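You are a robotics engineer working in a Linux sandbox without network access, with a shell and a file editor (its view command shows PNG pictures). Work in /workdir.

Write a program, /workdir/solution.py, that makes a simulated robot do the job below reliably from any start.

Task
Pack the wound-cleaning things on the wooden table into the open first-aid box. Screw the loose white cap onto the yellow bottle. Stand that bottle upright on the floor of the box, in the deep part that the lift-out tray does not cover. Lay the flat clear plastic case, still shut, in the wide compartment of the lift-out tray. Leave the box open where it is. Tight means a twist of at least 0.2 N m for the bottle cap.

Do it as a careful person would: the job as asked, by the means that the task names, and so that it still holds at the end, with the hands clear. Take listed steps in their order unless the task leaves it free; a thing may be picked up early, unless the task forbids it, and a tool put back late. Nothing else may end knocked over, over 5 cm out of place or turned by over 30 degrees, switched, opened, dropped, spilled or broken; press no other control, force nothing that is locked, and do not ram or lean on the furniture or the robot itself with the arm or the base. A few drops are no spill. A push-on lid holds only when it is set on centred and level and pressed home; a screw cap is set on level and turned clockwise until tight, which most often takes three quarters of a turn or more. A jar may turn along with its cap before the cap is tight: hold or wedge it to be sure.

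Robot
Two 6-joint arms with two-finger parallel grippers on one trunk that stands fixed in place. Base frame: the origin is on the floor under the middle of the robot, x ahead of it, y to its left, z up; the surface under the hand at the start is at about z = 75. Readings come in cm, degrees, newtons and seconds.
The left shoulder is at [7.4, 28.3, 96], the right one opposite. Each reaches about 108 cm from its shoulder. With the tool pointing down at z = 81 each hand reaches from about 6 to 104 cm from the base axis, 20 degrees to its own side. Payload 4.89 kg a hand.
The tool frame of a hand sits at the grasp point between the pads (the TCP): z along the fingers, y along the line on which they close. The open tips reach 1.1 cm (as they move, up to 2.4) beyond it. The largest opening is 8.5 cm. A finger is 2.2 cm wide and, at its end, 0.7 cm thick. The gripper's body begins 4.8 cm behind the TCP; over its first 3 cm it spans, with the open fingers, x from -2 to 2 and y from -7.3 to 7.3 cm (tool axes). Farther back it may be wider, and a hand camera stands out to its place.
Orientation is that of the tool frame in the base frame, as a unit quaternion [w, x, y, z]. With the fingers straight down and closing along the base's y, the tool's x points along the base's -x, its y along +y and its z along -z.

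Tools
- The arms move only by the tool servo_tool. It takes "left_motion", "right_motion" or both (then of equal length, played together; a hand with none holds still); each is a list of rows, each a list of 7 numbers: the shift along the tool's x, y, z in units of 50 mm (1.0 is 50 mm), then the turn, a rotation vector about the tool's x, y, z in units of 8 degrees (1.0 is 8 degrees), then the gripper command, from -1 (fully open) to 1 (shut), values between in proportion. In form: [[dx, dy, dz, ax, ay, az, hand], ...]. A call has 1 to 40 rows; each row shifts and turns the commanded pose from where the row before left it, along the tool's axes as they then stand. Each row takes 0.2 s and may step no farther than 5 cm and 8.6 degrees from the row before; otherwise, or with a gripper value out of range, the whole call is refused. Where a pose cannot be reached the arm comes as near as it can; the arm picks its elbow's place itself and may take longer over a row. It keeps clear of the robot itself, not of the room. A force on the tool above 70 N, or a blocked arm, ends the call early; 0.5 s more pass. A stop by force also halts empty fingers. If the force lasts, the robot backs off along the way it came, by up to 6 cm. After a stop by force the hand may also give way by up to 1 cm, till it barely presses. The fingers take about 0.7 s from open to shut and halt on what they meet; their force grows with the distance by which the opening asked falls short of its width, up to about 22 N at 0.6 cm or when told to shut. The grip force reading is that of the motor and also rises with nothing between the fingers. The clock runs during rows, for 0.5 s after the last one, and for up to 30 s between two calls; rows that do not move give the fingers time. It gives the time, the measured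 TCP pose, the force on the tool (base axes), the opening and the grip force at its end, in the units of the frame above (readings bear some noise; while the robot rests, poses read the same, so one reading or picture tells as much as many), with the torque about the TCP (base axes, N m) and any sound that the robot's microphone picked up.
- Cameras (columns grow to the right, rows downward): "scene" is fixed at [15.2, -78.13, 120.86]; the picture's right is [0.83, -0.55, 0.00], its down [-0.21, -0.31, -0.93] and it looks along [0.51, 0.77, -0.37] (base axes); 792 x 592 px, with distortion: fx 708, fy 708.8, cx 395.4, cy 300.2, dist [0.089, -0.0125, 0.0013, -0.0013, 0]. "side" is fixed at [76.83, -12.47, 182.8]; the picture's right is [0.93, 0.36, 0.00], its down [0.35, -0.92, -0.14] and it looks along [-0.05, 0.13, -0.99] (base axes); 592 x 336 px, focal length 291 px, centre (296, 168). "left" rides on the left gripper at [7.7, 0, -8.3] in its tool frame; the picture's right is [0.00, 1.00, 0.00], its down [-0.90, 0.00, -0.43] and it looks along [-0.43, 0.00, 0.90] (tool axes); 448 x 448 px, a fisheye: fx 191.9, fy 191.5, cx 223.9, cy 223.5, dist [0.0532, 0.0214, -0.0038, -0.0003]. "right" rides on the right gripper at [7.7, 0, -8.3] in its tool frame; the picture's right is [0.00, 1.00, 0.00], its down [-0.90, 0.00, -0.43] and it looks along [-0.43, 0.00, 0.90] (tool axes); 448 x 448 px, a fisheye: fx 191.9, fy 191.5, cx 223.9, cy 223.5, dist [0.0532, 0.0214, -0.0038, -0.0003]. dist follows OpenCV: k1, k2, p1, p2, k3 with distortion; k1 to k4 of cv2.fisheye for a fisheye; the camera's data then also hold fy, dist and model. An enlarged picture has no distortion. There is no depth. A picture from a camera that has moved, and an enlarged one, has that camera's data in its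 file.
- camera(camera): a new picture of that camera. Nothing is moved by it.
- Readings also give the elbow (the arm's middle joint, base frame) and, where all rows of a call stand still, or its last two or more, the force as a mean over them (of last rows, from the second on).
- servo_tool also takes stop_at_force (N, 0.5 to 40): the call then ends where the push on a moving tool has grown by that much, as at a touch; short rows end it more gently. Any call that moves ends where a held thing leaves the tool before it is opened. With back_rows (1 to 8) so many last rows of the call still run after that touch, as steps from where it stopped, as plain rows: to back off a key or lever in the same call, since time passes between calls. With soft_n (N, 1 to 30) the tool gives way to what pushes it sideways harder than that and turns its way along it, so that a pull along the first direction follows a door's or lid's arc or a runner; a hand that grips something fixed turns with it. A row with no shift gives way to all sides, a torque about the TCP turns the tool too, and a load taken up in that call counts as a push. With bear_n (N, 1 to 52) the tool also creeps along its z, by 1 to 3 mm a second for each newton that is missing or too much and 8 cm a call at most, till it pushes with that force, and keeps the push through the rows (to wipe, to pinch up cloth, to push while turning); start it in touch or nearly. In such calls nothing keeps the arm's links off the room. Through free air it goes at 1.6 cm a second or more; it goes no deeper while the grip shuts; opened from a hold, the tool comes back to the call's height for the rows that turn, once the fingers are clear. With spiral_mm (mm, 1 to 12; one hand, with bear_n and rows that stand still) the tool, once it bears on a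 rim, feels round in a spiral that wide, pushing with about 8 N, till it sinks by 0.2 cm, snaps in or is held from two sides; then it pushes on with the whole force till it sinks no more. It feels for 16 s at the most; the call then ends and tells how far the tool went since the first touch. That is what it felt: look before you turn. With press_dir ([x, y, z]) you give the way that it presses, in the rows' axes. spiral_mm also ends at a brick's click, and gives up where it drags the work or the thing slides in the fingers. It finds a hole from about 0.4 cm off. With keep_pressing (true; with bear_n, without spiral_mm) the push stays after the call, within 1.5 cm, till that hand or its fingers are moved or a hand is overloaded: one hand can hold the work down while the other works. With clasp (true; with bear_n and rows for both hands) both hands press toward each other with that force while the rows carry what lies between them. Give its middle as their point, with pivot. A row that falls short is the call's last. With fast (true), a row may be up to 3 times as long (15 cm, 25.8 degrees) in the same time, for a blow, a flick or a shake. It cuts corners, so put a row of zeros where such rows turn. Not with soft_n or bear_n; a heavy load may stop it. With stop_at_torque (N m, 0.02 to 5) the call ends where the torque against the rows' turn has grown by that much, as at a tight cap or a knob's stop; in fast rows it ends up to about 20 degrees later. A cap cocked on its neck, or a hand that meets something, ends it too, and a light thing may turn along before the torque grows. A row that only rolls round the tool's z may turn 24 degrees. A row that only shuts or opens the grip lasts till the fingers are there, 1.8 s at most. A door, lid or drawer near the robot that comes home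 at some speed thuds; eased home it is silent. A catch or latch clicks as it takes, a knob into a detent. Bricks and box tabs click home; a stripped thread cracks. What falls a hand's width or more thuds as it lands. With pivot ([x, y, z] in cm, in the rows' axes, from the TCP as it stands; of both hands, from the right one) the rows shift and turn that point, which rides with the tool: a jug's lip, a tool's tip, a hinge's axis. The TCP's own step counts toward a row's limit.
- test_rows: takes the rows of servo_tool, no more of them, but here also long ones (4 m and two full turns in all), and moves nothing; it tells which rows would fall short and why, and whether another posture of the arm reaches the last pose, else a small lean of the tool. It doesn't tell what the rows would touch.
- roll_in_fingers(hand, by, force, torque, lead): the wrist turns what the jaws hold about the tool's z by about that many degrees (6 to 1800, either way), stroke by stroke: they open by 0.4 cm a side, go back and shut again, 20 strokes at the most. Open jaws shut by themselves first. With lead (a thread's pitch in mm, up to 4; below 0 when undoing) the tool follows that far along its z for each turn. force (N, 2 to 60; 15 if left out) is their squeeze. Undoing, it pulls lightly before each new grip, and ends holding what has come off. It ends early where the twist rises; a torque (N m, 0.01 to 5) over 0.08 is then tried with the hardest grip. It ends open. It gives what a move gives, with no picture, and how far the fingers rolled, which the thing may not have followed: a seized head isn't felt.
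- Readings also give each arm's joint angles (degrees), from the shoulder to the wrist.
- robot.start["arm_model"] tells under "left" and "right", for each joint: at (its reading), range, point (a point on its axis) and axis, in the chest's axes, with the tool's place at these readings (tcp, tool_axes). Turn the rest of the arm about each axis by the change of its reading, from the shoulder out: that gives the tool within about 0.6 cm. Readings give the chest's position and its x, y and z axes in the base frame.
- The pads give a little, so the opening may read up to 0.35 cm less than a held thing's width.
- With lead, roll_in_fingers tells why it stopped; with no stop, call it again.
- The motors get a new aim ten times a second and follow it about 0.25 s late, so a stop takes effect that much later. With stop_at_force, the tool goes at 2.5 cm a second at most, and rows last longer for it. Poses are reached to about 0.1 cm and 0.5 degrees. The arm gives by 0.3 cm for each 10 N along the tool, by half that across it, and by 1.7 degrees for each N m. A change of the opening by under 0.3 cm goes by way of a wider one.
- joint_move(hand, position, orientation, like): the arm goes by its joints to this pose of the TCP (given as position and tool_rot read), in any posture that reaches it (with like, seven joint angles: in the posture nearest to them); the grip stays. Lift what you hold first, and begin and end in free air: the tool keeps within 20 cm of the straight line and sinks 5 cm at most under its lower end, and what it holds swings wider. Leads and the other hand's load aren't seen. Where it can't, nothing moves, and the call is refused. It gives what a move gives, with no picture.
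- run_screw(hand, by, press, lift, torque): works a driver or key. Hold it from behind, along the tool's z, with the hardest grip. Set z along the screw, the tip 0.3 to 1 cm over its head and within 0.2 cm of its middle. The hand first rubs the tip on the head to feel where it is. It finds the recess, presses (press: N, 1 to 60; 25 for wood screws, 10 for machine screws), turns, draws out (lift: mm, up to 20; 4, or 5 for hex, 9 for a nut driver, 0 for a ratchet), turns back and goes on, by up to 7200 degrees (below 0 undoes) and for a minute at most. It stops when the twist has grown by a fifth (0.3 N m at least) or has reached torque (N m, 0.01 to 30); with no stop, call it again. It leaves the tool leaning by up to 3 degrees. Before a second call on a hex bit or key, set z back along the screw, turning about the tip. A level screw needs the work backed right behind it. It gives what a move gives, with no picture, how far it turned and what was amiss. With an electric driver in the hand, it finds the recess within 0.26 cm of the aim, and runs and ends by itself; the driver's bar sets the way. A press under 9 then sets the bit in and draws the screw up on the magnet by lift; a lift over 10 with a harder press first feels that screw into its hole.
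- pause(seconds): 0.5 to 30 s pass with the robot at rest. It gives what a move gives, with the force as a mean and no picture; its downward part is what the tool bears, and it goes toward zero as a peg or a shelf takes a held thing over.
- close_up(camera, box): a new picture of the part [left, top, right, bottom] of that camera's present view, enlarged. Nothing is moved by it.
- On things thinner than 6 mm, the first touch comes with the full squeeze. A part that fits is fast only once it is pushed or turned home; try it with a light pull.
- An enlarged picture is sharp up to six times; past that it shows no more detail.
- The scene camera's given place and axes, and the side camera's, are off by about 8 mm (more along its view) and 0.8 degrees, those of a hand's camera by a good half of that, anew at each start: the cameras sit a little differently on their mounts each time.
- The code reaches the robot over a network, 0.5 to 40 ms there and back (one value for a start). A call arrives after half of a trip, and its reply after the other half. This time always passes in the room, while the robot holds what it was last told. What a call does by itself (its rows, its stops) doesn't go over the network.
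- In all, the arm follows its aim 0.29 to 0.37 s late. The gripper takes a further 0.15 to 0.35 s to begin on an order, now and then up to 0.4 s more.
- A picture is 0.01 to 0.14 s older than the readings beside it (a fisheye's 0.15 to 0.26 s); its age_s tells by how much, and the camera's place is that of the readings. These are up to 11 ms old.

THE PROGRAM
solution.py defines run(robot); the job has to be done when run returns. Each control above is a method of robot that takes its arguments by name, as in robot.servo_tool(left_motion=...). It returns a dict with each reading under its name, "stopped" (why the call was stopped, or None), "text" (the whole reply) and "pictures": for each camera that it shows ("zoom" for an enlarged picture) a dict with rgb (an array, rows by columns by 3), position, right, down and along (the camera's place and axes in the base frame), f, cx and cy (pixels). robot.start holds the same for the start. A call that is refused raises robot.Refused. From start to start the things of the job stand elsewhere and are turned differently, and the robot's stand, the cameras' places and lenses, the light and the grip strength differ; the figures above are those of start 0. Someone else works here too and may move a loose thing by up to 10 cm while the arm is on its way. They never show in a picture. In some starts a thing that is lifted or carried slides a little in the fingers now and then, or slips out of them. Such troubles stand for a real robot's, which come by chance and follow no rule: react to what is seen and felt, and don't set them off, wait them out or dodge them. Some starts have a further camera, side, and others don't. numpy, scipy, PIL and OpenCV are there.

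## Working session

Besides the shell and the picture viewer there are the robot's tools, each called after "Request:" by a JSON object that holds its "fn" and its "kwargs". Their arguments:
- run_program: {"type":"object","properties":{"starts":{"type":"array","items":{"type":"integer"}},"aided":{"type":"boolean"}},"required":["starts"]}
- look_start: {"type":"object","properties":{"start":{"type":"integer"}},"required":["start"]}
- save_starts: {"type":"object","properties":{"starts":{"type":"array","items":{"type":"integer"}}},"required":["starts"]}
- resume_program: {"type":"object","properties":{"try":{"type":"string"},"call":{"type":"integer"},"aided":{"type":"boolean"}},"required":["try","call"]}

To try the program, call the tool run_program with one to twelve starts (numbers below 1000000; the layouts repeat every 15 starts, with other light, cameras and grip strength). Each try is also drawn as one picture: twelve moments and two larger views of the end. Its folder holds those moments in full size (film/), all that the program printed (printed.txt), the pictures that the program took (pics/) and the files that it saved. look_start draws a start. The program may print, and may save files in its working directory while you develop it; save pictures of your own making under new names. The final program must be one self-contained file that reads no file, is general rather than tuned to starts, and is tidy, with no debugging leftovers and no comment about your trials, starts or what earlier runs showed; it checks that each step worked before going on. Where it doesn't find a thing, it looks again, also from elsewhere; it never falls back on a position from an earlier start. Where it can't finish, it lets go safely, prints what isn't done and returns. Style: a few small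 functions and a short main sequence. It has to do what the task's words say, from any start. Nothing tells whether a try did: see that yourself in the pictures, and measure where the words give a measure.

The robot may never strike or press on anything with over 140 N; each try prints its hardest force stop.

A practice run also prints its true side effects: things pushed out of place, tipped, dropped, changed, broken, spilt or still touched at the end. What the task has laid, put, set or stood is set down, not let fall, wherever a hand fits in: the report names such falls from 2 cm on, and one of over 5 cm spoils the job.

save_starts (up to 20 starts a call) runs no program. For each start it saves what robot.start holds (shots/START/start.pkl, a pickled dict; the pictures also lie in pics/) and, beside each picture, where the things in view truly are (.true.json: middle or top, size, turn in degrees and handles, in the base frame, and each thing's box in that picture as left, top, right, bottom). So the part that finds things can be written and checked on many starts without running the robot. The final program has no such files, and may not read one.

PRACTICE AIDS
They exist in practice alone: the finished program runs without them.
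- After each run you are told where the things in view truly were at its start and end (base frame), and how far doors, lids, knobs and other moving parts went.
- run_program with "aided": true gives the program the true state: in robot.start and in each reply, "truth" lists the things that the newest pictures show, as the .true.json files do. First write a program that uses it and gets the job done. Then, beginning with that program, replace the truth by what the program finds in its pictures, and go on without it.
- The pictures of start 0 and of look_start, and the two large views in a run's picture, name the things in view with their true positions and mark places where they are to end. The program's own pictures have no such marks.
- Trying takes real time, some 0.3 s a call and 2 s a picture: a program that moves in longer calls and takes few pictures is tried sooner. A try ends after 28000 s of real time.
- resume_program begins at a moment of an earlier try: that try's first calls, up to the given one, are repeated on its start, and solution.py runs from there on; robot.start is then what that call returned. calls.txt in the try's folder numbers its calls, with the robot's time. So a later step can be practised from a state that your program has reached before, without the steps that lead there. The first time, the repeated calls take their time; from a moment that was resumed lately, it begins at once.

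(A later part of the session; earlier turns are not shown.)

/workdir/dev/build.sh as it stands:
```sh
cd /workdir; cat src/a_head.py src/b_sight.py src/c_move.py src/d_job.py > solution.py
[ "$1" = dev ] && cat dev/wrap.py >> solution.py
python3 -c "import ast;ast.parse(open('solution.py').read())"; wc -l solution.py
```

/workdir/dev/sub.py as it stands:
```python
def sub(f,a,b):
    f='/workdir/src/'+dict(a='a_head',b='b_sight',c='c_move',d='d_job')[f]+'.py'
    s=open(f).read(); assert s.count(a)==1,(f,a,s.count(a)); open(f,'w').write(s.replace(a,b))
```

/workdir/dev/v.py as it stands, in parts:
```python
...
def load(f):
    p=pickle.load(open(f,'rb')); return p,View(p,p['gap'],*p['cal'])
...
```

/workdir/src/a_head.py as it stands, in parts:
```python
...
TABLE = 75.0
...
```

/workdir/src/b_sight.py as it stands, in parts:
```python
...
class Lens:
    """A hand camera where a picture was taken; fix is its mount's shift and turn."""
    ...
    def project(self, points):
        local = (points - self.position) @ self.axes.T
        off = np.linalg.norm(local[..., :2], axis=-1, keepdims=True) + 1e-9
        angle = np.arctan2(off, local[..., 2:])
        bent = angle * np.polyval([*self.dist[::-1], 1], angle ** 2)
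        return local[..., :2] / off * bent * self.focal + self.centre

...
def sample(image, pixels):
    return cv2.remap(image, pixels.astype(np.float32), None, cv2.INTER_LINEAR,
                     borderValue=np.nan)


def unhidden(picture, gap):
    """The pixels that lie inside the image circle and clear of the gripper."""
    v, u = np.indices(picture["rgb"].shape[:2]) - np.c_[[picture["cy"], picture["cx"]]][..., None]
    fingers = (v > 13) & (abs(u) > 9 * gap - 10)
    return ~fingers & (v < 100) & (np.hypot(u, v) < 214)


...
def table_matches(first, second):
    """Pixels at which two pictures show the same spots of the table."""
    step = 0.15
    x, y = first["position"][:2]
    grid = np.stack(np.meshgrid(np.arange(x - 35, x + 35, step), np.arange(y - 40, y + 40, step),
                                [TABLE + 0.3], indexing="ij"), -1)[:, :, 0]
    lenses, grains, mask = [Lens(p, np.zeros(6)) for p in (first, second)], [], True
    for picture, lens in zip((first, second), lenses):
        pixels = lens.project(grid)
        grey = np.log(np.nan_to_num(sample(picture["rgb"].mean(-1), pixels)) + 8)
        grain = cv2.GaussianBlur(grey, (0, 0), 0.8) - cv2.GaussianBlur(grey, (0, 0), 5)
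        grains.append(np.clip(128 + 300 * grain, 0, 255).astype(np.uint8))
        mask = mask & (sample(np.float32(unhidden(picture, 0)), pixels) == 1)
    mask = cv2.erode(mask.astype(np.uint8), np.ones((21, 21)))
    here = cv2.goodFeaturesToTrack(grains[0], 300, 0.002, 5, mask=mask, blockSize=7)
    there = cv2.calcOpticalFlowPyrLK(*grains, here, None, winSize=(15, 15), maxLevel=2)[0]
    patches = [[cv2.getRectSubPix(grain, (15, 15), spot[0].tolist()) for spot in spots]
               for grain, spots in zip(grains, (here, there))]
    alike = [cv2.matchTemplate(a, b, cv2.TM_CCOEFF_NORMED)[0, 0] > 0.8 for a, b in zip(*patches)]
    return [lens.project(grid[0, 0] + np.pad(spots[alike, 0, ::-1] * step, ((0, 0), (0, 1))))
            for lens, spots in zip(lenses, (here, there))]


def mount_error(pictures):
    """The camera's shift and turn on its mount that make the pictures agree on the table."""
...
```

```bash
cd /workdir; cat src/c_move.py src/d_job.py; ls runs | tail -20; cat runs/018_start51/printed.txt; cat dev/v.py dev/sub.py
```

```text
# ---------------------------------------------------------------- moving

OPEN = 8.5
CAMERA = np.array([7.7, 0.0, -8.3])    # in the tool's axes
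ABOVE_ALL = TABLE + 16                 # a height at which the tool clears all that stands there
STILL = np.zeros(6)


def pointing(yaw, lean=0):
    """Tool axes: fingers down, leaning away from the camera, turned about the vertical."""
    return turn("ZY", [yaw, 180 - lean])


class Hand:
    def __init__(self, robot, side, readings, home, lookout):
        self.robot, self.side, self.readings = robot, side, readings
        self.home, self.lookout = np.array(home), np.array(lookout)
        self.opening = OPEN
        self.source = None         # the pose in which the hand picked up what it carries
        self.calibration = None

    def reading(self, name):
        return np.array(self.readings[f"{self.side}_{name}"])

    @property
    def position(self):
        return self.reading("position")

    @property
    def axes(self):
        return Rotation.from_quat(np.roll(self.reading("tool_rot"), -1)).as_matrix()

    @property
    def gap(self):
        return self.reading("finger_gap")

    def call(self, control, **arguments):
        try:
            self.readings.update(getattr(self.robot, control)(**arguments))
        except self.robot.Refused as refusal:
            raise Trouble(f"refused: {refusal}") from refusal

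    def servo(self, steps, **limits):
        """Run steps of shift and turn along the tool's axes; tells if a limit ended them."""
        rows = [[*np.divide(step, (5, 5, 5, 8, 8, 8)).tolist(), 1 - 2 * float(self.opening) / OPEN]
                for step in steps]
        for first in range(0, len(rows), 40):
            self.call("servo_tool", **{f"{self.side}_motion": rows[first:first + 40]}, **limits)
            stop = self.readings["stopped"]
            if stop and "left the tool" in stop:
                self.source = None
                raise Trouble("the thing has slipped from the fingers")
            if stop:
                check(limits, stop)
                return True
        return False

    def follow(self, points, axes=None, step=3.0, **limits):
        """Lead the tool through the points while it turns evenly to the axes."""
        line = np.array([self.position, *points])
        along = np.r_[0, np.linalg.norm(np.diff(line, axis=0), axis=1).cumsum()]
        spin = np.zeros(3)
        if axes is not None:
            spin = Rotation.from_matrix(self.axes.T @ axes).as_rotvec(degrees=True)
        count = int(max(along[-1] / step, np.linalg.norm(spin) / 7)) + 1
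        shares = np.linspace(0, 1, count + 1)
        shifts = np.diff([np.interp(shares * along[-1], along, values) for values in line.T]).T
        frames = self.axes @ Rotation.from_rotvec(np.outer(shares, spin), degrees=True).as_matrix()
        steps = [np.r_[shift @ frame, spin / count] for shift, frame in zip(shifts, frames)]
        return self.servo([*steps, STILL, STILL], **limits)

    def move(self, position, axes=None):
        self.follow([position], axes)
        check(np.linalg.norm(self.position - position) < 1.5, "a pose is out of reach")

    def feel(self, position, axes=None, step=0.5):
        """Move slowly, and tell whether the hand touched something on the way."""
        return self.follow([position], axes, step, stop_at_force=3)

    def travel(self, position, axes, height=ABOVE_ALL):
        """Go up, across and down to a pose."""
        if self.position[2] < height - 0.5:
            self.follow([np.r_[self.position[:2], height]])
            check(self.position[2] > height - 4, "the hand cannot rise")
        self.follow([np.r_[position[:2], max(position[2], height)]], axes)
        self.move(position, axes)

    def grip(self, opening):
        self.opening = min(opening, OPEN)
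        self.servo([STILL])

    def lift(self, height):
        self.source = self.position, self.axes
        self.move(self.position + height * UP)

    def lower(self, z):
        """Lower the held thing till it rests; tells if that is near z, or higher by a slide."""
        for height, step in ((z + 1.5, 0.5), (z - 1.2, 0.25)):
            if height < self.position[2] and self.feel((*self.position[:2], height), step=step):
                return -1 < self.position[2] - z < 1.7
        return False

    def let_go(self):
        self.source = None
        self.grip(self.gap + 1.5)
        self.follow([self.position + 8 * UP])

    def withdraw(self):
        """Put back what the hand carries, let go, and leave the table."""
        if self.source:
            position, axes = self.source
            with suppress(Trouble):
                self.travel(position + 4 * UP, axes, position[2] + 12)
                self.lower(position[2])
        if self.opening == 0:
            self.let_go()
        if np.linalg.norm(self.position - self.home) > 1:
            self.travel(self.home, pointing(0))
            self.grip(OPEN)

    def picture(self):
        self.call("pause", seconds=0.7)
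        self.call("camera", camera=self.side)
        return self.readings["pictures"][self.side]

    def look(self, fingers_hide=True):
        return View(self.picture(), self.gap if fingers_hide else OPEN, *self.calibration)

    def look_around(self, shift):
        """Views of this hand's half of the table; the first ones also calibrate its camera."""
        pictures = []
        for yaw, lean in ((-70, -10), (0, -10), (70, -10), (0, -35), (0, 20)):
            axes = pointing(yaw, lean)
            self.move(self.lookout + shift - axes @ CAMERA, axes)
            pictures.append(self.picture())
        self.move(self.home, pointing(0))
        self.calibration = self.calibration or (mount_error(pictures), wood_hues(pictures))
        return [View(picture, OPEN, *self.calibration) for picture in pictures]


# ---------------------------------------------------------------- taking and carrying

@dataclass(frozen=True)
class Grip:
    height: float     # of the spot aimed at, over the thing's foot
    depth: float      # how far beyond the TCP that spot lies
    lean: float
    opening: float
    width: float
    clear: float      # how far back along the tool the fingers are clear of the thing

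    def aim(self, pose, yaw, back=0):
        axes = pointing(yaw, self.lean)
        return pose[:3] + self.height * UP - (self.depth + back) * axes[:, 2], axes


BODY_GRIP = Grip(5.6, 0, 0, OPEN, 4.2, 5.7)
SIDE_GRIP = Grip(4.4, 0.8, -77, OPEN, 4.2, 4.5)
CAP_GRIP = Grip(2.9, 0, 0, 5.5, 2.9, 2)
TOP_GRIP = Grip(8.75, 1.6, 22, 5.5, 2.9, 2.6)
CASE_GRIP = Grip(2.5, 0, 0, OPEN, 6.55, 2.5)
LID_GRIP = Grip(1.75, 1.74, 12, OPEN, 6.55, 2)    # shallow: the fingers don't fit in the tray


def take(hand, thing, pose, grip, yaw=0):
    """Come up to a thing in stages, looking at each, and grip it; gives its pose."""
    def aim(back):
        return grip.aim(pose, yaw if thing.round else pose[3], back)

    pose[3] = (pose[3] + 90) % 180 - 90
    hand.grip(grip.opening)
    hand.travel(*aim(grip.clear + 6))
    for back in (grip.clear, 0):
        pose = confirm(hand.look(), thing, pose)
        check(not hand.feel(*aim(back)), f"something is in the way to the {thing.name}")
    pose = confirm(hand.look(), thing, pose, within=0.5)
    check(apart(hand.position, aim(0)[0]) < 0.8, f"the {thing.name} is out of reach")
    hand.grip(0)
    check(abs(hand.gap - grip.width) < 0.45, f"the {thing.name} is not gripped")
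    return pose


def find(views, thing):
    pose = locate(views, thing)
    check(pose is not None, f"the {thing.name} is not found")
    return pose


def crowding(views, thing, pose):
    """A cost for each cell of the map that grows near the table's edge and near other things."""
    bulk = placed(1.2 * np.vstack([points for points, _ in thing.parts]), pose)
    for view in views:
        for image in view.images.values():
            image[filled(view.project(bulk)[:, ::-1], image.shape)] *= 0
    taken = np.fmax(top_view(views, "pale", 1), top_view(views, "yellow", 1)) > 0.65
    room = ndimage.distance_transform_edt(table_top(views) & ~taken) * CELL
    return 1 + 3 * np.maximum(8 - room, 0) ** 2


def route(cost, start, goal):
    """The cheapest way over the map."""
    spots, width = MAP.reshape(-1, 3), MAP.shape[1]
    inner = np.arange(cost.size).reshape(cost.shape)[1:-1, 1:-1].ravel()
    here = np.tile(inner, 4)
    there = here + np.repeat([1, width - 1, width, width + 1], len(inner))
    lengths = np.linalg.norm(spots[here] - spots[there], axis=1)
    graph = sparse.csr_matrix((lengths * (cost.flat[here] + cost.flat[there]), (here, there)),
                              shape=(cost.size, cost.size))
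    first, last = [np.argmin(np.linalg.norm(spots - end[:3], axis=1)) for end in (start, goal)]
    onward, way = dijkstra(graph, False, last, True)[1], [first]
    while way[-1] != last:
        way.append(onward[way[-1]])
        check(way[-1] >= 0, "there is no way over the table")
    return np.vstack([ndimage.gaussian_filter1d(spots[way], 3, axis=0, mode="nearest")[4:-4], goal])


def bring(hand, views, thing, grip, wanted, lift):
    """Carry a thing low over the table, round the clutter, to a roomy spot near the wanted pose."""
    pose = find(views, thing)
    cost = crowding(views, thing, pose)
    goal = MAP.reshape(-1, 3)[np.argmin(cost + np.linalg.norm(MAP - wanted[:3], axis=-1))]
    if apart(pose, goal) < 2 and (thing.round or abs((pose[3] - wanted[3] + 90) % 180 - 90) < 15):
        return pose
    way = route(cost, take(hand, thing, pose, grip), goal)
    hand.lift(lift)
    limits = {"stop_at_force": 3} if thing.round else {}    # a bottle that drags would tip
    hand.follow(way + (grip.height + lift) * UP, pointing(wanted[3]), **limits)
    check(hand.lower(TABLE + grip.height), f"the {thing.name} does not come to rest on the table")
    hand.let_go()
    check(apart(hand.position, goal) < 1.5, f"the {thing.name} was set down on the way")
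    return np.r_[goal, wanted[3:]]


# ---------------------------------------------------------------- the job

WORK_SPOT = np.array([42, 2, TABLE, 0, 0, 0])    # both hands reach it, the right one from the side
SIDE_YAW = -68
CAP_YAWS = (60, 120, 10)                         # from these the wrist can roll half a turn
TIGHT = 0.25                                     # N m
BOTTLE_PLACE = np.array([-1.15, -5.7, 0.3])      # in the box's axes
CASE_PLACE = np.array([0.1, 7.32, 6.75])
LAST_BIT = 1.75                                  # of the case's way, where the fingers can't follow


def take_cap(left, cap):
    """Grip the cap by its round sides, clear of its tab; gives the yaw of that grip."""
    for yaw in CAP_YAWS:
        cap = take(left, CAP, cap, CAP_GRIP, yaw)
        if left.gap < CAP_GRIP.width:
            return yaw
        left.let_go()
    raise Trouble("the cap is not gripped by its round sides")


def set_cap_on(left, seat, yaw):
    """Carry the cap to the bottle and set it level on the neck, feeling for the fit if need be."""
    position, axes = CAP_GRIP.aim(seat, yaw, 0.3)
    left.lift(3.3)
    share = min(10 / apart(left.position, position), 1)
    left.move(left.position + (1 - share) * (position - left.position) * (1, 1, 0))
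    left.travel(position + 2.2 * UP, axes, position[2] + 2.8)
    left.feel(position - 1.2 * UP, step=0.2)
    if left.position[2] > position[2] + 0.4:
        left.servo([STILL, STILL], bear_n=8, spiral_mm=4)
    check(-0.5 < left.position[2] - position[2] < 0.9, "the cap does not go onto the neck")
    left.source = None
    left.grip(4.5)


def twist(left):
    """The torque that the cap bears when it is turned on by a few degrees at a time."""
    for _ in range(4):
        left.servo([(0, 0, 0, 0, 0, 2)] * 2 + [STILL] * 4)
        if left.reading("torque")[2] > TIGHT + 0.07:
            break
    return left.reading("torque")[2]


def tighten(left, seat, yaw):
    """Turn the cap clockwise, half a turn at a time, until it is tight."""
    for _ in range(6):
        left.move(*CAP_GRIP.aim(seat, yaw))
        left.grip(0)
        check(abs(left.gap - CAP_GRIP.width) < 0.45, "the cap is not gripped")
        resists = left.servo([(0, 0, 0, 0, 0, 6)] * 30, bear_n=5, stop_at_torque=TIGHT)
        if resists and (torque := twist(left)) > TIGHT:
            print(f"The cap is tight at {torque:.2f} N m.")
            return left.let_go()
        left.grip(4.5)
        left.move(left.position, pointing(yaw - 90))
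    raise Trouble("the cap does not get tight")


def cap_bottle(left, right, views):
    """The right hand holds the bottle on the table while the left one screws the cap on."""
    cap = locate(views, CAP)
    thing = CAPPED if cap is None else BOTTLE
    bottle = bring(left, views, thing, BODY_GRIP, WORK_SPOT, 1)
    left.withdraw()
    take(right, thing, bottle, SIDE_GRIP, SIDE_YAW)
    seat = pose_at(SCREWED_HOME * UP, confirm(right.look(fingers_hide=False), thing, bottle))
    if thing is CAPPED:
        yaw = CAP_YAWS[0]
        left.grip(4.5)
        left.travel(*CAP_GRIP.aim(seat, yaw))
    else:
        yaw = take_cap(left, cap)
        set_cap_on(left, seat, yaw)
    tighten(left, seat, yaw)
    view = right.look(fingers_hide=False)
    seat = pose_at(SCREWED_HOME * UP, confirm(view, CAPPED, bottle))
    cap, support = fit([view], CAP, seat, free=[2], within=0.6)
    check(support > 0.35 and cap[2] < seat[2] + 0.15, "the cap is not screwed home")


def look_into(left, box):
    axes = pointing(0, 30)
    left.travel(placed(np.array([-10.7, 2.4, 27]), box) - axes @ CAMERA, axes)
    return confirm(left.look(), BOX, box)


def pack_bottle(left, right, views):
    box = find(views, BOX)
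    bottle = bring(left, views, CAPPED, BODY_GRIP, pose_at(np.array([-16, -4, 0]), box), 1)
    goal = pose_at(BOTTLE_PLACE, look_into(left, box))
    take(left, CAPPED, bottle, TOP_GRIP, -10)
    left.lift(12)
    position, axes = TOP_GRIP.aim(goal, -10)
    left.move(position + 11.7 * UP, axes)
    check(left.lower(position[2]), "the bottle does not come to rest on the floor of the box")
    left.let_go()
    confirm(left.look(), PACKED_BOTTLE, goal)


def lower_into_tray(left, goal):
    """Lower the case into its compartment until the fingertips are just over the tray."""
    for aside in (0, -0.25, 0.25):
        inside = pose_at(np.array([0, aside, LAST_BIT]), goal)
        position, axes = LID_GRIP.aim(inside, goal[3])
        left.travel(position + 3.3 * UP, axes, position[2] + 3.3)
        if not left.feel(position, axes, step=0.3):
            case, support = fit([left.look()], HELD_CASE, inside, free=[0, 1, 2, 4], within=1.2)
            check(support > HELD_CASE.doubt and abs(case[4]) < 8, "the case is not held level")
            return
    raise Trouble("the case does not go into the tray")


def pack_case(left, right, views):
    box = find(views, BOX)
    case = bring(right, views, CASE, CASE_GRIP, pose_at(np.array([-21, -1, 0]), box), 3.2)
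    right.withdraw()
    goal = pose_at(CASE_PLACE, look_into(left, box))
    take(left, CASE, case, LID_GRIP)
    left.lift(11.8)
    lower_into_tray(left, goal)
    left.let_go()
    confirm(left.look(), PACKED_CASE, goal, 1.2, free=[0, 1])


STEPS = (("screwing the cap onto the bottle", cap_bottle),
         ("standing the bottle in the box", pack_bottle),
         ("laying the case in the tray", pack_case))
LOOKOUT_SHIFTS = ((0, 0, 0), (-6, 6, 0), (4, -8, 2), (-8, -4, 4), (0, 10, 4))


def attempt(step, left, right):
    """Do a step, each time from new views of the table, and leave the hands clear."""
    for shift in 2 * LOOKOUT_SHIFTS:
        try:
            step(left, right, left.look_around(shift) + right.look_around(shift))
            return
        except Trouble as trouble:
            print(f"Beginning the step again: {trouble}.")
        finally:
            left.withdraw()
            right.withdraw()
    raise Trouble("too many tries")


def run(robot):
    readings = dict(robot.start)
    left = Hand(robot, "left", readings, home=(52, 42, 104), lookout=(62, 10, 104))
    right = Hand(robot, "right", readings, home=(55, -40, 104), lookout=(63, -22, 104))
    undone = [name for name, _ in STEPS]
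    try:
        right.withdraw()
        for name, step in STEPS:
            attempt(step, left, right)
            undone.remove(name)
        print("The job is done.")
    except Trouble as trouble:
        print(f"Stopped ({trouble}). Not done: {'; '.join(undone)}.")
017_start34
017_start35
017_start36
017_start37
017_start38
017_start39
017_start40
017_start41
018_start42
018_start43
018_start44
018_start45
018_start46
018_start47
018_start48
018_start49
018_start50
018_start51
018_start52
018_start53
Traceback (most recent call last):
  File "solution.py", line 705, in run
    attempt(step, left, right)
    ~~~~~~~^^^^^^^^^^^^^^^^^^^
  File "solution.py", line 687, in attempt
    step(left, right, left.look_around(shift) + right.look_around(shift))
                                                ~~~~~~~~~~~~~~~~~^^^^^^^
  File "solution.py", line 454, in look_around
    self.calibration = self.calibration or (mount_error(pictures), wood_hues(pictures))
                                            ~~~~~~~~~~~^^^^^^^^^^
  File "solution.py", line 195, in mount_error
    pairs = [(a, b, *table_matches(a, b)) for a, b in itertools.combinations(pictures, 2)]
                     ~~~~~~~~~~~~~^^^^^^
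  File "solution.py", line 185, in table_matches
    there = cv2.calcOpticalFlowPyrLK(*grains, here, None, winSize=(15, 15), maxLevel=2)[0]
            ~~~~~~~~~~~~~~~~~~~~~~~~^^^^^^^^^^^^^^^^^^^^^^^^^^^^^^^^^^^^^^^^^^^^^^^^^^^
cv2.error: OpenCV(4.12.0) /io/opencv/modules/video/src/lkpyramid.cpp:1281: error: (-215:Assertion failed) (npoints = prevPtsMat.checkVector(2, CV_32F, true)) >= 0 in function 'calc'

import sys,pickle,numpy as np,cv2
sys.path.insert(0,'/workdir')
src=''.join(open(f'/workdir/src/{n}.py').read() for n in ('a_head','b_sight','c_move','d_job'))
exec(src,globals())
np.set_printoptions(precision=2,suppress=True,linewidth=200)
def load(f):
    p=pickle.load(open(f,'rb')); return p,View(p,p['gap'],*p['cal'])
def draw(p,v,thing,pose,S=2):
    ims=[cv2.resize(p['rgb'][:,:,::-1].copy(),None,fx=S,fy=S)]
    for c in sorted({c for _,c in thing.parts}):
        im=np.nan_to_num(np.clip(v.images[c],0,1),nan=.3); ims.append(cv2.resize(cv2.cvtColor(np.uint8(im*255),cv2.COLOR_GRAY2BGR),None,fx=S,fy=S))
    for c,sp,n in outline(v,thing,pose):
        for q in v.project(placed(sp,pose)):
            for im in ims: cv2.circle(im,(int(q[0]*S+S/2),int(q[1]*S+S/2)),1,(0,0,255),-1)
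    return np.hstack(ims)
def sub(f,a,b):
    f='/workdir/src/'+dict(a='a_head',b='b_sight',c='c_move',d='d_job')[f]+'.py'
    s=open(f).read(); assert s.count(a)==1,(f,a,s.count(a)); open(f,'w').write(s.replace(a,b))
```

```bash
cd /workdir; ls runs/018_start51/pics; cat > dev/t51.py <<'E'
exec(open('/workdir/dev/v.py').read())
import json,glob
from PIL import Image
def pic(f):
    p=json.load(open(f[:-4]+'.json')); p['rgb']=np.array(Image.open(f).convert('RGB')); return p
P=[pic(f'/workdir/runs/018_start51/pics/{n}_right.png') for n in ('027','031','034','038','042')]
print({k:v for k,v in P[0].items() if k!='rgb'})
for i,j in itertools.combinations(range(5),2):
    first,second=P[i],P[j]
    step = 0.15
    x, y = first["position"][:2]
    grid = np.stack(np.meshgrid(np.arange(x - 35, x + 35, step), np.arange(y - 40, y + 40, step),[TABLE + 0.3], indexing="ij"), -1)[:, :, 0]
    mask=True
    for p in (first,second):
        mask=mask&(sample(np.float32(unhidden(p,0)),Lens(p,np.zeros(6)).project(grid))==1)
    m=cv2.erode(mask.astype(np.uint8), np.ones((21, 21)))
    try: n=len(table_matches(first,second)[0])
    except Exception as e: n=type(e)
    print(i,j,mask.sum(),m.sum(),n)
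Image.fromarray(np.hstack([p['rgb'] for p in P])).save('/workdir/dev/o.png')
E
python3 dev/t51.py
```

```text
000_left.json
000_left.png
000_right.json
000_right.png
000_scene.json
000_scene.png
000_side.json
000_side.png
007_left.json
007_left.png
011_left.json
011_left.png
015_left.json
015_left.png
018_left.json
018_left.png
022_left.json
022_left.png
027_right.json
027_right.png
031_right.json
031_right.png
034_right.json
034_right.png
038_right.json
038_right.png
042_right.json
042_right.png
{'position': [63.3, -22.12, 102.72], 'right': [0.9401, 0.3408, -0.0014], 'down': [0.3289, -0.9062, 0.2658], 'along': [0.0893, -0.2504, -0.964], 'f': 191.9, 'cx': 223.9, 'cy': 223.5, 'fy': 191.5, 'dist': [0.0532, 0.0214, -0.0038, -0.0003], 'model': 'fisheye', 'age_s': 0.228}
0 1 56897 46326 135
0 2 54151 41516 124
0 3 50268 41227 133
0 4 51021 40933 115
1 2 57094 46489 159
1 3 59138 45532 282
1 4 38945 26444 112
2 3 50785 41714 187
2 4 50848 40802 33
3 4 3239 1 <class 'cv2.error'>
```

```bash
cd /workdir; python3 - <<'E'
exec(open('/workdir/dev/sub.py').read())
sub('b','''mask=mask, blockSize=7)
''','''mask=mask, blockSize=7)
    if here is None:
        return [], []
''')
E
cat >> dev/t51.py <<'E'
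print(mount_error(P))
E
python3 dev/t51.py | tail -3; for s in 45 50; do echo == $s; cat runs/018_start$s/printed.txt; ls runs/018_start$s runs/018_start$s/film; wc -l runs/018_start$s/calls.txt; done
```

```text
2 4 50848 40802 33
3 4 3239 1 0
[-0.23 -0.08 -2.42 -0.5  -0.23  0.13]
== 45
The cap is tight at 0.36 N m.
Beginning the step again: the thing has slipped from the fingers.
Beginning the step again: the case is not seen where it should be.
Beginning the step again: the thing has slipped from the fingers.
Beginning the step again: the thing has slipped from the fingers.
Beginning the step again: the thing has slipped from the fingers.
Beginning the step again: the thing has slipped from the fingers.
The job is done.
runs/018_start45:
calls.txt
film
film.png
pics
printed.txt
solution.py

runs/018_start45/film:
00_0s.png
01_42s.png
02_83s.png
03_123s.png
04_174s.png
05_243s.png
06_315s.png
07_442s.png
08_612s.png
09_762s.png
10_893s.png
11_1010s.png
576 runs/018_start45/calls.txt
== 50
Beginning the step again: the cap does not go onto the neck.
The cap is tight at 0.36 N m.
Beginning the step again: the capped bottle was set down on the way.
The job is done.
runs/018_start50:
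calls.txt
film
film.png
pics
printed.txt
solution.py

runs/018_start50/film:
00_0s.png
01_27s.png
02_56s.png
03_108s.png
04_137s.png
05_176s.png
06_223s.png
07_278s.png
08_352s.png
09_489s.png
10_604s.png
11_730s.png
407 runs/018_start50/calls.txt
```

```bash
cd /workdir; cat > dev/cal.py <<'E'
exec(open('/workdir/dev/v.py').read())
import json,glob
from PIL import Image
def pic(f):
    p=json.load(open(f[:-4]+'.json')); p['rgb']=np.array(Image.open(f).convert('RGB')); return p
for d in sorted(glob.glob(sys.argv[1])):
    for side in ('left','right'):
        fs=sorted(glob.glob(f'{d}/pics/*_{side}.png'))[1:6]
        P=[pic(f) for f in fs]
        print(d[-7:],side,P[1]['position'],mount_error(P),[len(table_matches(a,b)[0]) for a,b in itertools.combinations(P,2)])
E
python3 dev/cal.py 'runs/018_start*'
```

```text
start42 left [62.13, 9.99, 103.95] [-0.12  0.1  -0.76 -0.71 -0.21  0.34] [48, 86, 94, 132, 149, 215, 108, 74, 170, 0]
start42 right [63.16, -21.93, 104.02] [-0.34 -0.03  0.77 -0.1   0.04  0.08] [137, 90, 82, 188, 130, 276, 113, 79, 103, 7]
start43 left [62.16, 10.05, 103.87] [ 0.46  0.28  0.65  0.16 -0.18 -0.25] [39, 50, 53, 167, 112, 202, 102, 50, 163, 7]
start43 right [63.02, -21.99, 103.95] [ 0.08  0.06 -0.04  0.26  0.04 -0.13] [205, 143, 259, 213, 154, 254, 167, 116, 157, 6]
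start44 left [61.8, 9.95, 104.14] [-0.09 -0.01  0.6   0.19  0.33 -0.1 ] [67, 63, 66, 146, 118, 214, 91, 52, 141, 3]
start44 right [62.87, -22.11, 103.88] [ 0.01 -0.17 -0.21  0.33 -0.08  0.52] [101, 88, 79, 194, 128, 286, 92, 102, 114, 2]
start45 left [61.83, 9.81, 103.9] [ 0.07 -0.14  0.92 -0.37  0.16  0.07] [97, 110, 95, 150, 137, 175, 125, 86, 200, 4]
start45 right [62.88, -21.94, 103.97] [ 0.24  0.4  -0.88  0.02  0.25  0.31] [213, 138, 203, 209, 115, 272, 138, 140, 155, 8]
start46 left [61.86, 9.95, 103.96] [ 0.56  0.7   0.02 -0.19  0.45  0.41] [74, 76, 61, 178, 144, 199, 122, 49, 175, 3]
start46 right [62.96, -21.97, 104.0] [0.37 0.06 0.65 0.23 0.07 0.53] [166, 76, 127, 212, 61, 207, 116, 47, 150, 4]
start47 left [62.0, 9.85, 103.94] [-0.13 -0.12  0.15  0.26  0.03  0.32] [82, 77, 74, 177, 124, 207, 144, 70, 169, 4]
start47 right [63.02, -22.03, 104.07] [-0.03  0.04  0.39  0.02 -0.15 -0.37] [164, 106, 219, 196, 96, 196, 126, 102, 131, 7]
start48 left [62.09, 9.97, 104.08] [ 0.51 -0.09  0.85 -0.08  0.66  0.37] [88, 71, 75, 191, 144, 188, 125, 53, 188, 1]
start48 right [63.16, -21.83, 104.0] [ 0.17  0.23  0.32 -0.43  0.15 -0.04] [218, 146, 243, 211, 169, 275, 145, 111, 112, 4]
start49 left [61.97, 9.98, 103.95] [ 0.12 -0.36  0.   -0.23 -0.35  0.06] [124, 168, 123, 183, 154, 100, 130, 163, 176, 2]
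start49 right [63.1, -21.99, 103.94] [-0.22  0.08 -0.45  0.41 -0.16  0.  ] [164, 134, 212, 206, 112, 139, 103, 171, 178, 4]
start50 left [61.87, 10.18, 103.78] [-0.05  0.77 -1.02 -0.13  0.15 -0.36] [81, 91, 73, 189, 158, 174, 162, 53, 204, 5]
start50 right [63.0, -21.99, 103.98] [-0.07 -0.06  0.44  0.08 -0.21 -0.06] [156, 76, 166, 219, 80, 263, 125, 82, 173, 2]
start51 left [61.95, 9.97, 103.86] [ 0.17  0.24  0.43 -0.15  0.11  0.17] [71, 72, 76, 129, 109, 233, 87, 66, 159, 3]
start51 right [63.27, -21.87, 102.64] [-0.23 -0.08 -2.42 -0.5  -0.23  0.13] [135, 124, 133, 115, 159, 282, 112, 187, 33, 0]
start52 left [62.05, 10.08, 103.99] [-0.11  0.14  0.08 -0.1   0.13  0.07] [148, 147, 138, 194, 208, 107, 156, 164, 169, 1]
start52 right [63.17, -21.98, 103.81] [ 0.09 -0.14 -1.21 -0.15 -0.08 -0.01] [162, 101, 257, 204, 157, 237, 127, 228, 157, 9]
start53 left [61.98, 9.86, 103.75] [ 0.42  0.19  0.26 -0.    0.63  0.13] [88, 99, 81, 159, 148, 180, 134, 73, 192, 3]
start53 right [62.99, -21.91, 103.95] [ 0.19 -0.11  0.8  -0.22  0.    0.08] [182, 118, 211, 191, 153, 246, 143, 73, 132, 1]
```

View /workdir/runs/018_start45/film.png

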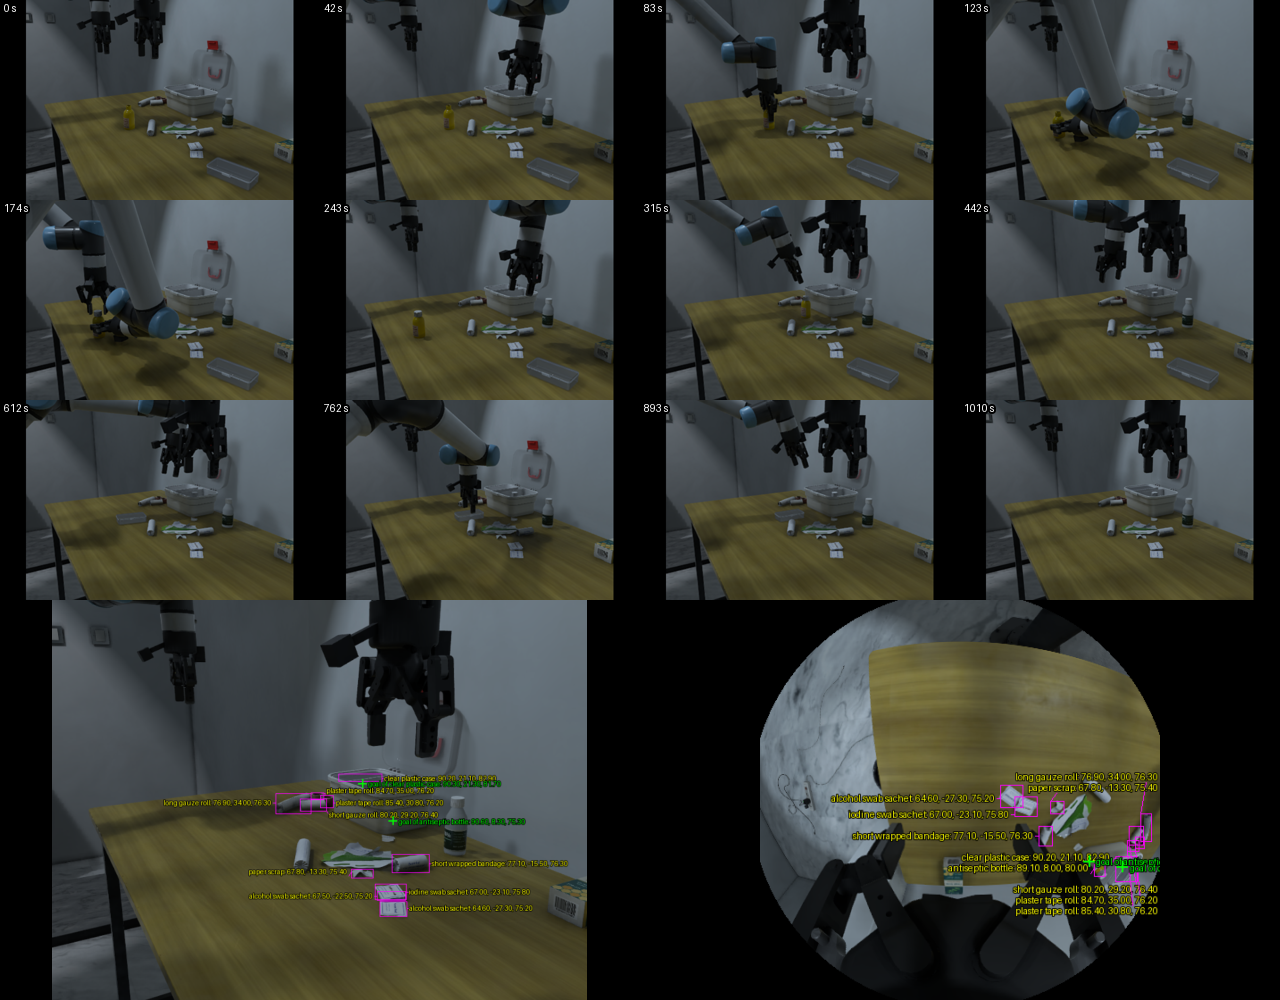

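Request:
{"fn": "save_starts", "kwargs": {"starts": [51]}}

```text
shots/51: start.pkl, pics/000_scene.true.json, pics/000_right.true.json, pics/000_left.true.json, pics/000_side.true.json
```

```bash
cd /workdir; python3 - <<'E'
import pickle,glob,numpy as np
from scipy.spatial.transform import Rotation as R
np.set_printoptions(precision=2,suppress=True)
for f in sorted(glob.glob('shots/*/start.pkl'),key=lambda f:int(f.split('/')[1])):
    s=pickle.load(open(f,'rb')); out=[]
    for side in ('left','right'):
        A=R.from_quat(np.roll(s[side+'_tool_rot'],-1)).as_matrix()
        p=s['pictures'][side]
        out.append((np.array(p['position'])-s[side+'_position'])@A)
    print(f,*out)
E
sed -n 330,576p runs/018_start45/calls.txt | awk '{printf "%s ", $0; if (NR%6==0) print ""}'
```

```text
shots/0/start.pkl [ 7.71  0.05 -8.18] [ 7.76  0.02 -8.24]
shots/1/start.pkl [ 7.67 -0.01 -8.21] [ 7.63  0.   -8.25]
shots/2/start.pkl [ 7.65  0.01 -8.19] [ 7.65  0.09 -8.23]
shots/3/start.pkl [ 7.7  -0.05 -8.15] [ 7.63 -0.04 -8.23]
shots/4/start.pkl [ 7.73  0.01 -8.17] [ 7.77 -0.05 -8.26]
shots/5/start.pkl [ 7.69 -0.05 -8.15] [ 7.6  -0.05 -8.24]
shots/6/start.pkl [ 7.72 -0.03 -8.22] [ 7.67 -0.08 -8.25]
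shots/7/start.pkl [ 7.72  0.   -8.16] [ 7.7  -0.09 -8.23]
shots/8/start.pkl [ 7.65 -0.05 -8.18] [ 7.61 -0.05 -8.23]
shots/9/start.pkl [ 7.65  0.02 -8.18] [ 7.71  0.06 -8.22]
shots/10/start.pkl [ 7.67  0.02 -8.21] [ 7.69  0.04 -8.27]
shots/11/start.pkl [ 7.7   0.06 -8.14] [ 7.77  0.05 -8.25]
shots/12/start.pkl [ 7.65  0.02 -8.2 ] [ 7.65  0.07 -8.29]
shots/13/start.pkl [ 7.68 -0.03 -8.2 ] [ 7.61  0.03 -8.26]
shots/14/start.pkl [ 7.73 -0.02 -8.14] [ 7.57 -0.08 -8.07]
shots/51/start.pkl [ 7.65  0.03 -8.18] [ 7.11  0.07 -7.08]
330 581.9 s camera 331 584.1 s servo_tool 332 585.6 s servo_tool 333 591.5 s servo_tool 334 592.8 s servo_tool 335 594.5 s servo_tool 
336 595.8 s servo_tool 337 600.7 s servo_tool 338 602.0 s servo_tool 339 603.5 s servo_tool 340 607.9 s servo_tool 341 609.1 s pause 
342 609.1 s camera 343 612.2 s servo_tool 344 613.4 s pause 345 613.4 s camera 346 616.7 s servo_tool 347 617.9 s pause 
348 617.9 s camera 349 621.2 s servo_tool 350 622.4 s pause 351 622.4 s camera 352 625.1 s servo_tool 353 626.3 s pause 
354 626.3 s camera 355 630.6 s servo_tool 356 634.1 s servo_tool 357 635.3 s pause 358 635.3 s camera 359 638.4 s servo_tool 
360 639.6 s pause 361 639.6 s camera 362 642.9 s servo_tool 363 644.1 s pause 364 644.1 s camera 365 647.4 s servo_tool 
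366 648.6 s pause 367 648.6 s camera 368 651.3 s servo_tool 369 652.5 s pause 370 652.5 s camera 371 655.4 s servo_tool 
372 660.7 s servo_tool 373 665.4 s servo_tool 374 666.9 s servo_tool 375 668.1 s pause 376 668.1 s camera 377 671.9 s servo_tool 
378 673.1 s pause 379 673.1 s camera 380 675.2 s servo_tool 381 676.5 s pause 382 676.5 s camera 383 678.7 s servo_tool 
384 680.2 s servo_tool 385 682.6 s servo_tool 386 683.9 s servo_tool 387 685.6 s servo_tool 388 686.9 s servo_tool 389 691.7 s servo_tool 
390 693.0 s servo_tool 391 694.9 s servo_tool 392 699.0 s servo_tool 393 700.2 s pause 394 700.2 s camera 395 703.3 s servo_tool 
396 704.5 s pause 397 704.5 s camera 398 707.8 s servo_tool 399 709.0 s pause 400 709.0 s camera 401 712.3 s servo_tool 
402 713.5 s pause 403 713.5 s camera 404 716.2 s servo_tool 405 717.4 s pause 406 717.4 s camera 407 721.1 s servo_tool 
408 724.5 s servo_tool 409 725.7 s pause 410 725.7 s camera 411 728.8 s servo_tool 412 730.0 s pause 413 730.0 s camera 
414 733.3 s servo_tool 415 734.5 s pause 416 734.5 s camera 417 737.8 s servo_tool 418 739.0 s pause 419 739.0 s camera 
420 741.7 s servo_tool 421 742.9 s pause 422 742.9 s camera 423 745.2 s servo_tool 424 751.0 s servo_tool 425 755.9 s servo_tool 
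426 757.4 s servo_tool 427 758.6 s pause 428 758.6 s camera 429 762.4 s servo_tool 430 763.6 s pause 431 763.6 s camera 
432 765.8 s servo_tool 433 767.0 s pause 434 767.0 s camera 435 769.0 s servo_tool 436 771.1 s servo_tool 437 772.6 s servo_tool 
438 774.3 s servo_tool 439 775.6 s servo_tool 440 780.5 s servo_tool 441 781.7 s servo_tool 442 783.4 s servo_tool 443 786.7 s servo_tool 
444 787.9 s pause 445 787.9 s camera 446 791.0 s servo_tool 447 792.2 s pause 448 792.2 s camera 449 795.5 s servo_tool 
450 796.7 s pause 451 796.7 s camera 452 800.0 s servo_tool 453 801.2 s pause 454 801.2 s camera 455 803.9 s servo_tool 
456 805.1 s pause 457 805.1 s camera 458 808.2 s servo_tool 459 811.7 s servo_tool 460 812.9 s pause 461 812.9 s camera 
462 816.0 s servo_tool 463 817.2 s pause 464 817.2 s camera 465 820.5 s servo_tool 466 821.7 s pause 467 821.7 s camera 
468 825.0 s servo_tool 469 826.2 s pause 470 826.2 s camera 471 828.9 s servo_tool 472 830.1 s pause 473 830.1 s camera 
474 833.6 s servo_tool 475 839.7 s servo_tool 476 844.6 s servo_tool 477 846.1 s servo_tool 478 847.3 s pause 479 847.3 s camera 
480 851.1 s servo_tool 481 852.3 s pause 482 852.3 s camera 483 854.6 s servo_tool 484 855.8 s pause 485 855.8 s camera 
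486 858.1 s servo_tool 487 860.2 s servo_tool 488 861.5 s servo_tool 489 863.2 s servo_tool 490 864.5 s servo_tool 491 869.4 s servo_tool 
492 870.7 s servo_tool 493 872.2 s servo_tool 494 876.1 s servo_tool 495 877.3 s pause 496 877.3 s camera 497 880.4 s servo_tool 
498 881.6 s pause 499 881.6 s camera 500 884.9 s servo_tool 501 886.1 s pause 502 886.1 s camera 503 889.4 s servo_tool 
504 890.6 s pause 505 890.6 s camera 506 893.3 s servo_tool 507 894.5 s pause 508 894.5 s camera 509 898.2 s servo_tool 
510 901.6 s servo_tool 511 902.8 s pause 512 902.8 s camera 513 906.1 s servo_tool 514 907.3 s pause 515 907.3 s camera 
516 910.4 s servo_tool 517 911.6 s pause 518 911.6 s camera 519 914.9 s servo_tool 520 916.1 s pause 521 916.1 s camera 
522 918.8 s servo_tool 523 920.0 s pause 524 920.0 s camera 525 922.9 s servo_tool 526 927.4 s servo_tool 527 932.3 s servo_tool 
528 933.8 s servo_tool 529 935.0 s pause 530 935.0 s camera 531 938.5 s servo_tool 532 939.8 s pause 533 939.8 s camera 
534 941.9 s servo_tool 535 943.1 s pause 536 943.1 s camera 537 945.4 s servo_tool 538 946.9 s servo_tool 539 948.2 s servo_tool 
540 950.0 s servo_tool 541 952.4 s servo_tool 542 953.8 s servo_tool 543 955.5 s servo_tool 544 957.0 s servo_tool 545 961.9 s servo_tool 
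546 963.2 s servo_tool 547 964.3 s servo_tool 548 968.5 s servo_tool 549 969.8 s servo_tool 550 971.0 s pause 551 971.0 s camera 
552 972.0 s servo_tool 553 974.9 s servo_tool 554 976.4 s servo_tool 555 977.6 s pause 556 977.6 s camera 557 981.4 s servo_tool 
558 982.6 s pause 559 982.6 s camera 560 984.7 s servo_tool 561 985.9 s pause 562 985.9 s camera 563 988.2 s servo_tool 
564 990.1 s servo_tool 565 992.8 s servo_tool 566 994.0 s servo_tool 567 997.3 s servo_tool 568 998.5 s pause 569 998.5 s camera 
570 1000.1 s servo_tool 571 1001.8 s servo_tool 572 1003.0 s pause 573 1003.0 s camera 574 1007.2 s servo_tool 575 1008.5 s servo_tool 
576 1010.0 s servo_tool 
```

```bash
cd /workdir; ls runs/018_start45/pics | grep png | awk -F_ '$1>200' | tr '\n' ' '; python3 - <<'E'
from PIL import Image
import numpy as np,glob,json
d='runs/018_start45/pics/'
for f in sorted(glob.glob(d+'*.json')):
    n=int(f.split('/')[-1][:3])
    if n>200:
        p=json.load(open(f))
        if p['position'][2]<100: print(f.split('/')[-1],p['position'],p['right'])
E
```

```text
205_left.png 208_left.png 211_left.png 222_left.png 225_left.png 228_left.png 232_left.png 235_left.png 239_right.png 242_right.png 246_right.png 249_right.png 252_right.png 258_left.png 263_left.png 266_left.png 269_left.png 279_left.png 286_left.png 289_left.png 292_left.png 295_left.png 298_left.png 303_right.png 306_right.png 309_right.png 312_right.png 315_right.png 322_right.png 325_right.png 332_left.png 336_left.png 339_left.png 342_left.png 345_left.png 349_right.png 352_right.png 356_right.png 359_right.png 362_right.png 368_right.png 371_right.png 375_right.png 387_left.png 391_left.png 394_left.png 397_left.png 400_left.png 404_right.png 407_right.png 410_right.png 414_right.png 417_right.png 423_right.png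 426_right.png 429_right.png 442_left.png 445_left.png 448_left.png 451_left.png 454_left.png 459_right.png 462_right.png 465_right.png 468_right.png 471_right.png 477_right.png 481_right.png 484_right.png 495_left.png 498_left.png 501_left.png 504_left.png 508_left.png 512_right.png 515_right.png 518_right.png 521_right.png 524_right.png 531_right.png 534_right.png 537_right.png 548_left.png 551_left.png 554_left.png 557_left.png 561_left.png 565_right.png 568_right.png 571_right.png 574_right.png 577_right.png 583_right.png 586_right.png 590_right.png 605_left.png 610_left.png 613_left.png 616_left.png 624_left.png 628_left.png 205_left.json [60.68, 11.99, 97.91] [0.1738, 0.9848, -0.0039]
208_left.json [62.91, 11.45, 92.23] [0.174, 0.9848, -0.0038]
211_left.json [63.68, 11.4, 89.98] [0.1742, 0.9847, -0.0039]
263_left.json [59.13, 11.28, 97.95] [0.1725, 0.9851, 0.0007]
266_left.json [61.44, 10.88, 92.35] [0.1727, 0.985, 0.0008]
269_left.json [62.39, 10.71, 90.02] [0.1729, 0.985, 0.0009]
279_left.json [78.66, 10.0, 98.19] [0.1726, 0.985, 0.001]
322_right.json [62.13, -35.24, 93.94] [0.9421, 0.3354, -0.0032]
325_right.json [62.18, -35.32, 88.43] [0.9421, 0.3354, 0.002]
368_right.json [55.66, -38.33, 94.24] [0.9327, 0.3606, 0.0011]
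371_right.json [55.73, -38.07, 88.27] [0.935, 0.3545, -0.0052]
375_right.json [55.6, -38.13, 85.66] [0.9372, 0.3489, 0.0023]
423_right.json [51.35, 12.95, 94.39] [0.1631, 0.9866, 0.0046]
426_right.json [51.12, 13.16, 88.25] [0.1806, 0.9835, -0.0051]
429_right.json [51.27, 13.14, 85.68] [0.172, 0.9851, 0.0025]
477_right.json [59.45, 12.36, 94.43] [0.0772, 0.997, -0.0029]
481_right.json [59.5, 12.36, 88.14] [0.0772, 0.997, -0.003]
484_right.json [59.65, 12.38, 85.67] [0.0773, 0.997, 0.0053]
531_right.json [59.29, 12.42, 94.33] [0.0674, 0.9978, -0.0002]
534_right.json [59.39, 12.34, 88.28] [0.0587, 0.9983, -0.0008]
537_right.json [59.4, 12.3, 85.83] [0.0585, 0.9983, -0.0005]
583_right.json [59.63, 11.67, 94.25] [0.0057, 1.0, 0.002]
586_right.json [59.51, 11.76, 88.17] [0.0125, 0.9999, -0.0013]
590_right.json [59.69, 11.74, 85.75] [0.0128, 0.9999, -0.0019]
610_left.json [58.21, 11.69, 92.71] [-0.0287, 0.9996, 0.0025]
613_left.json [59.42, 11.92, 86.84] [-0.0288, 0.9996, 0.0025]
616_left.json [59.71, 12.17, 84.79] [-0.0199, 0.9998, -0.0018]
624_left.json [80.51, 21.16, 93.38] [-0.0202, 0.9998, -0.0006]
```

```bash
cd /workdir; python3 - <<'E'
from PIL import Image
import numpy as np
d='runs/018_start45/pics/'
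ims=[np.array(Image.open(d+n+'.png').convert('RGB')) for n in ('375_right','429_right','484_right','537_right','590_right','616_left')]
im=np.vstack([np.hstack(ims[:3]),np.hstack(ims[3:])]).astype(float)
Image.fromarray(np.uint8(np.clip(im*1.7,0,255))).save('dev/o.png')
E
```

```text
(no output)
```

View /workdir/dev/o.png

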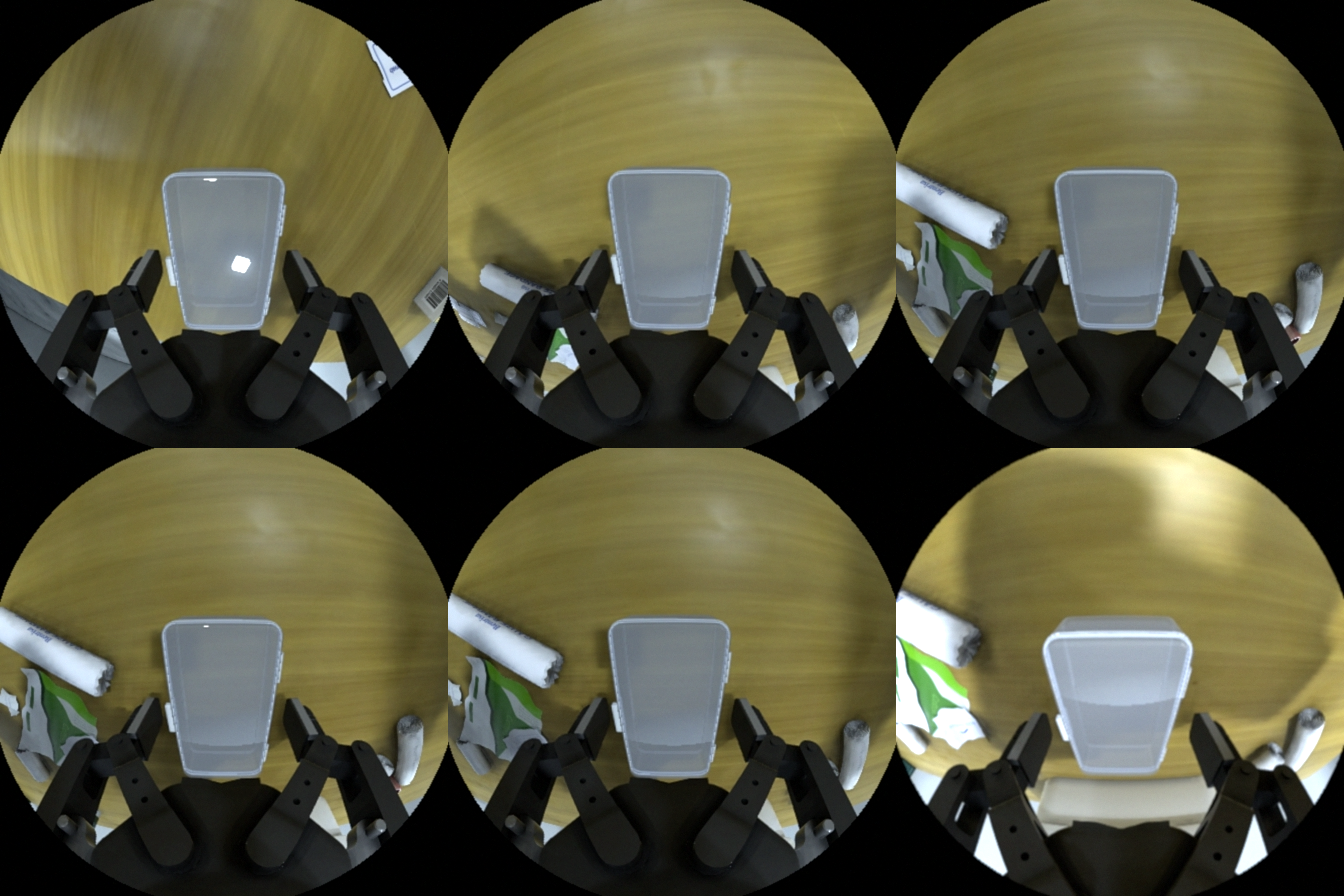

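```bash
cd /workdir; sh dev/build.sh; wc -l solution.py; awk 'length>100' solution.py | wc -l; grep -n "here is None" solution.py
```

```text
711 solution.py
711 solution.py
0
185:    if here is None:
```

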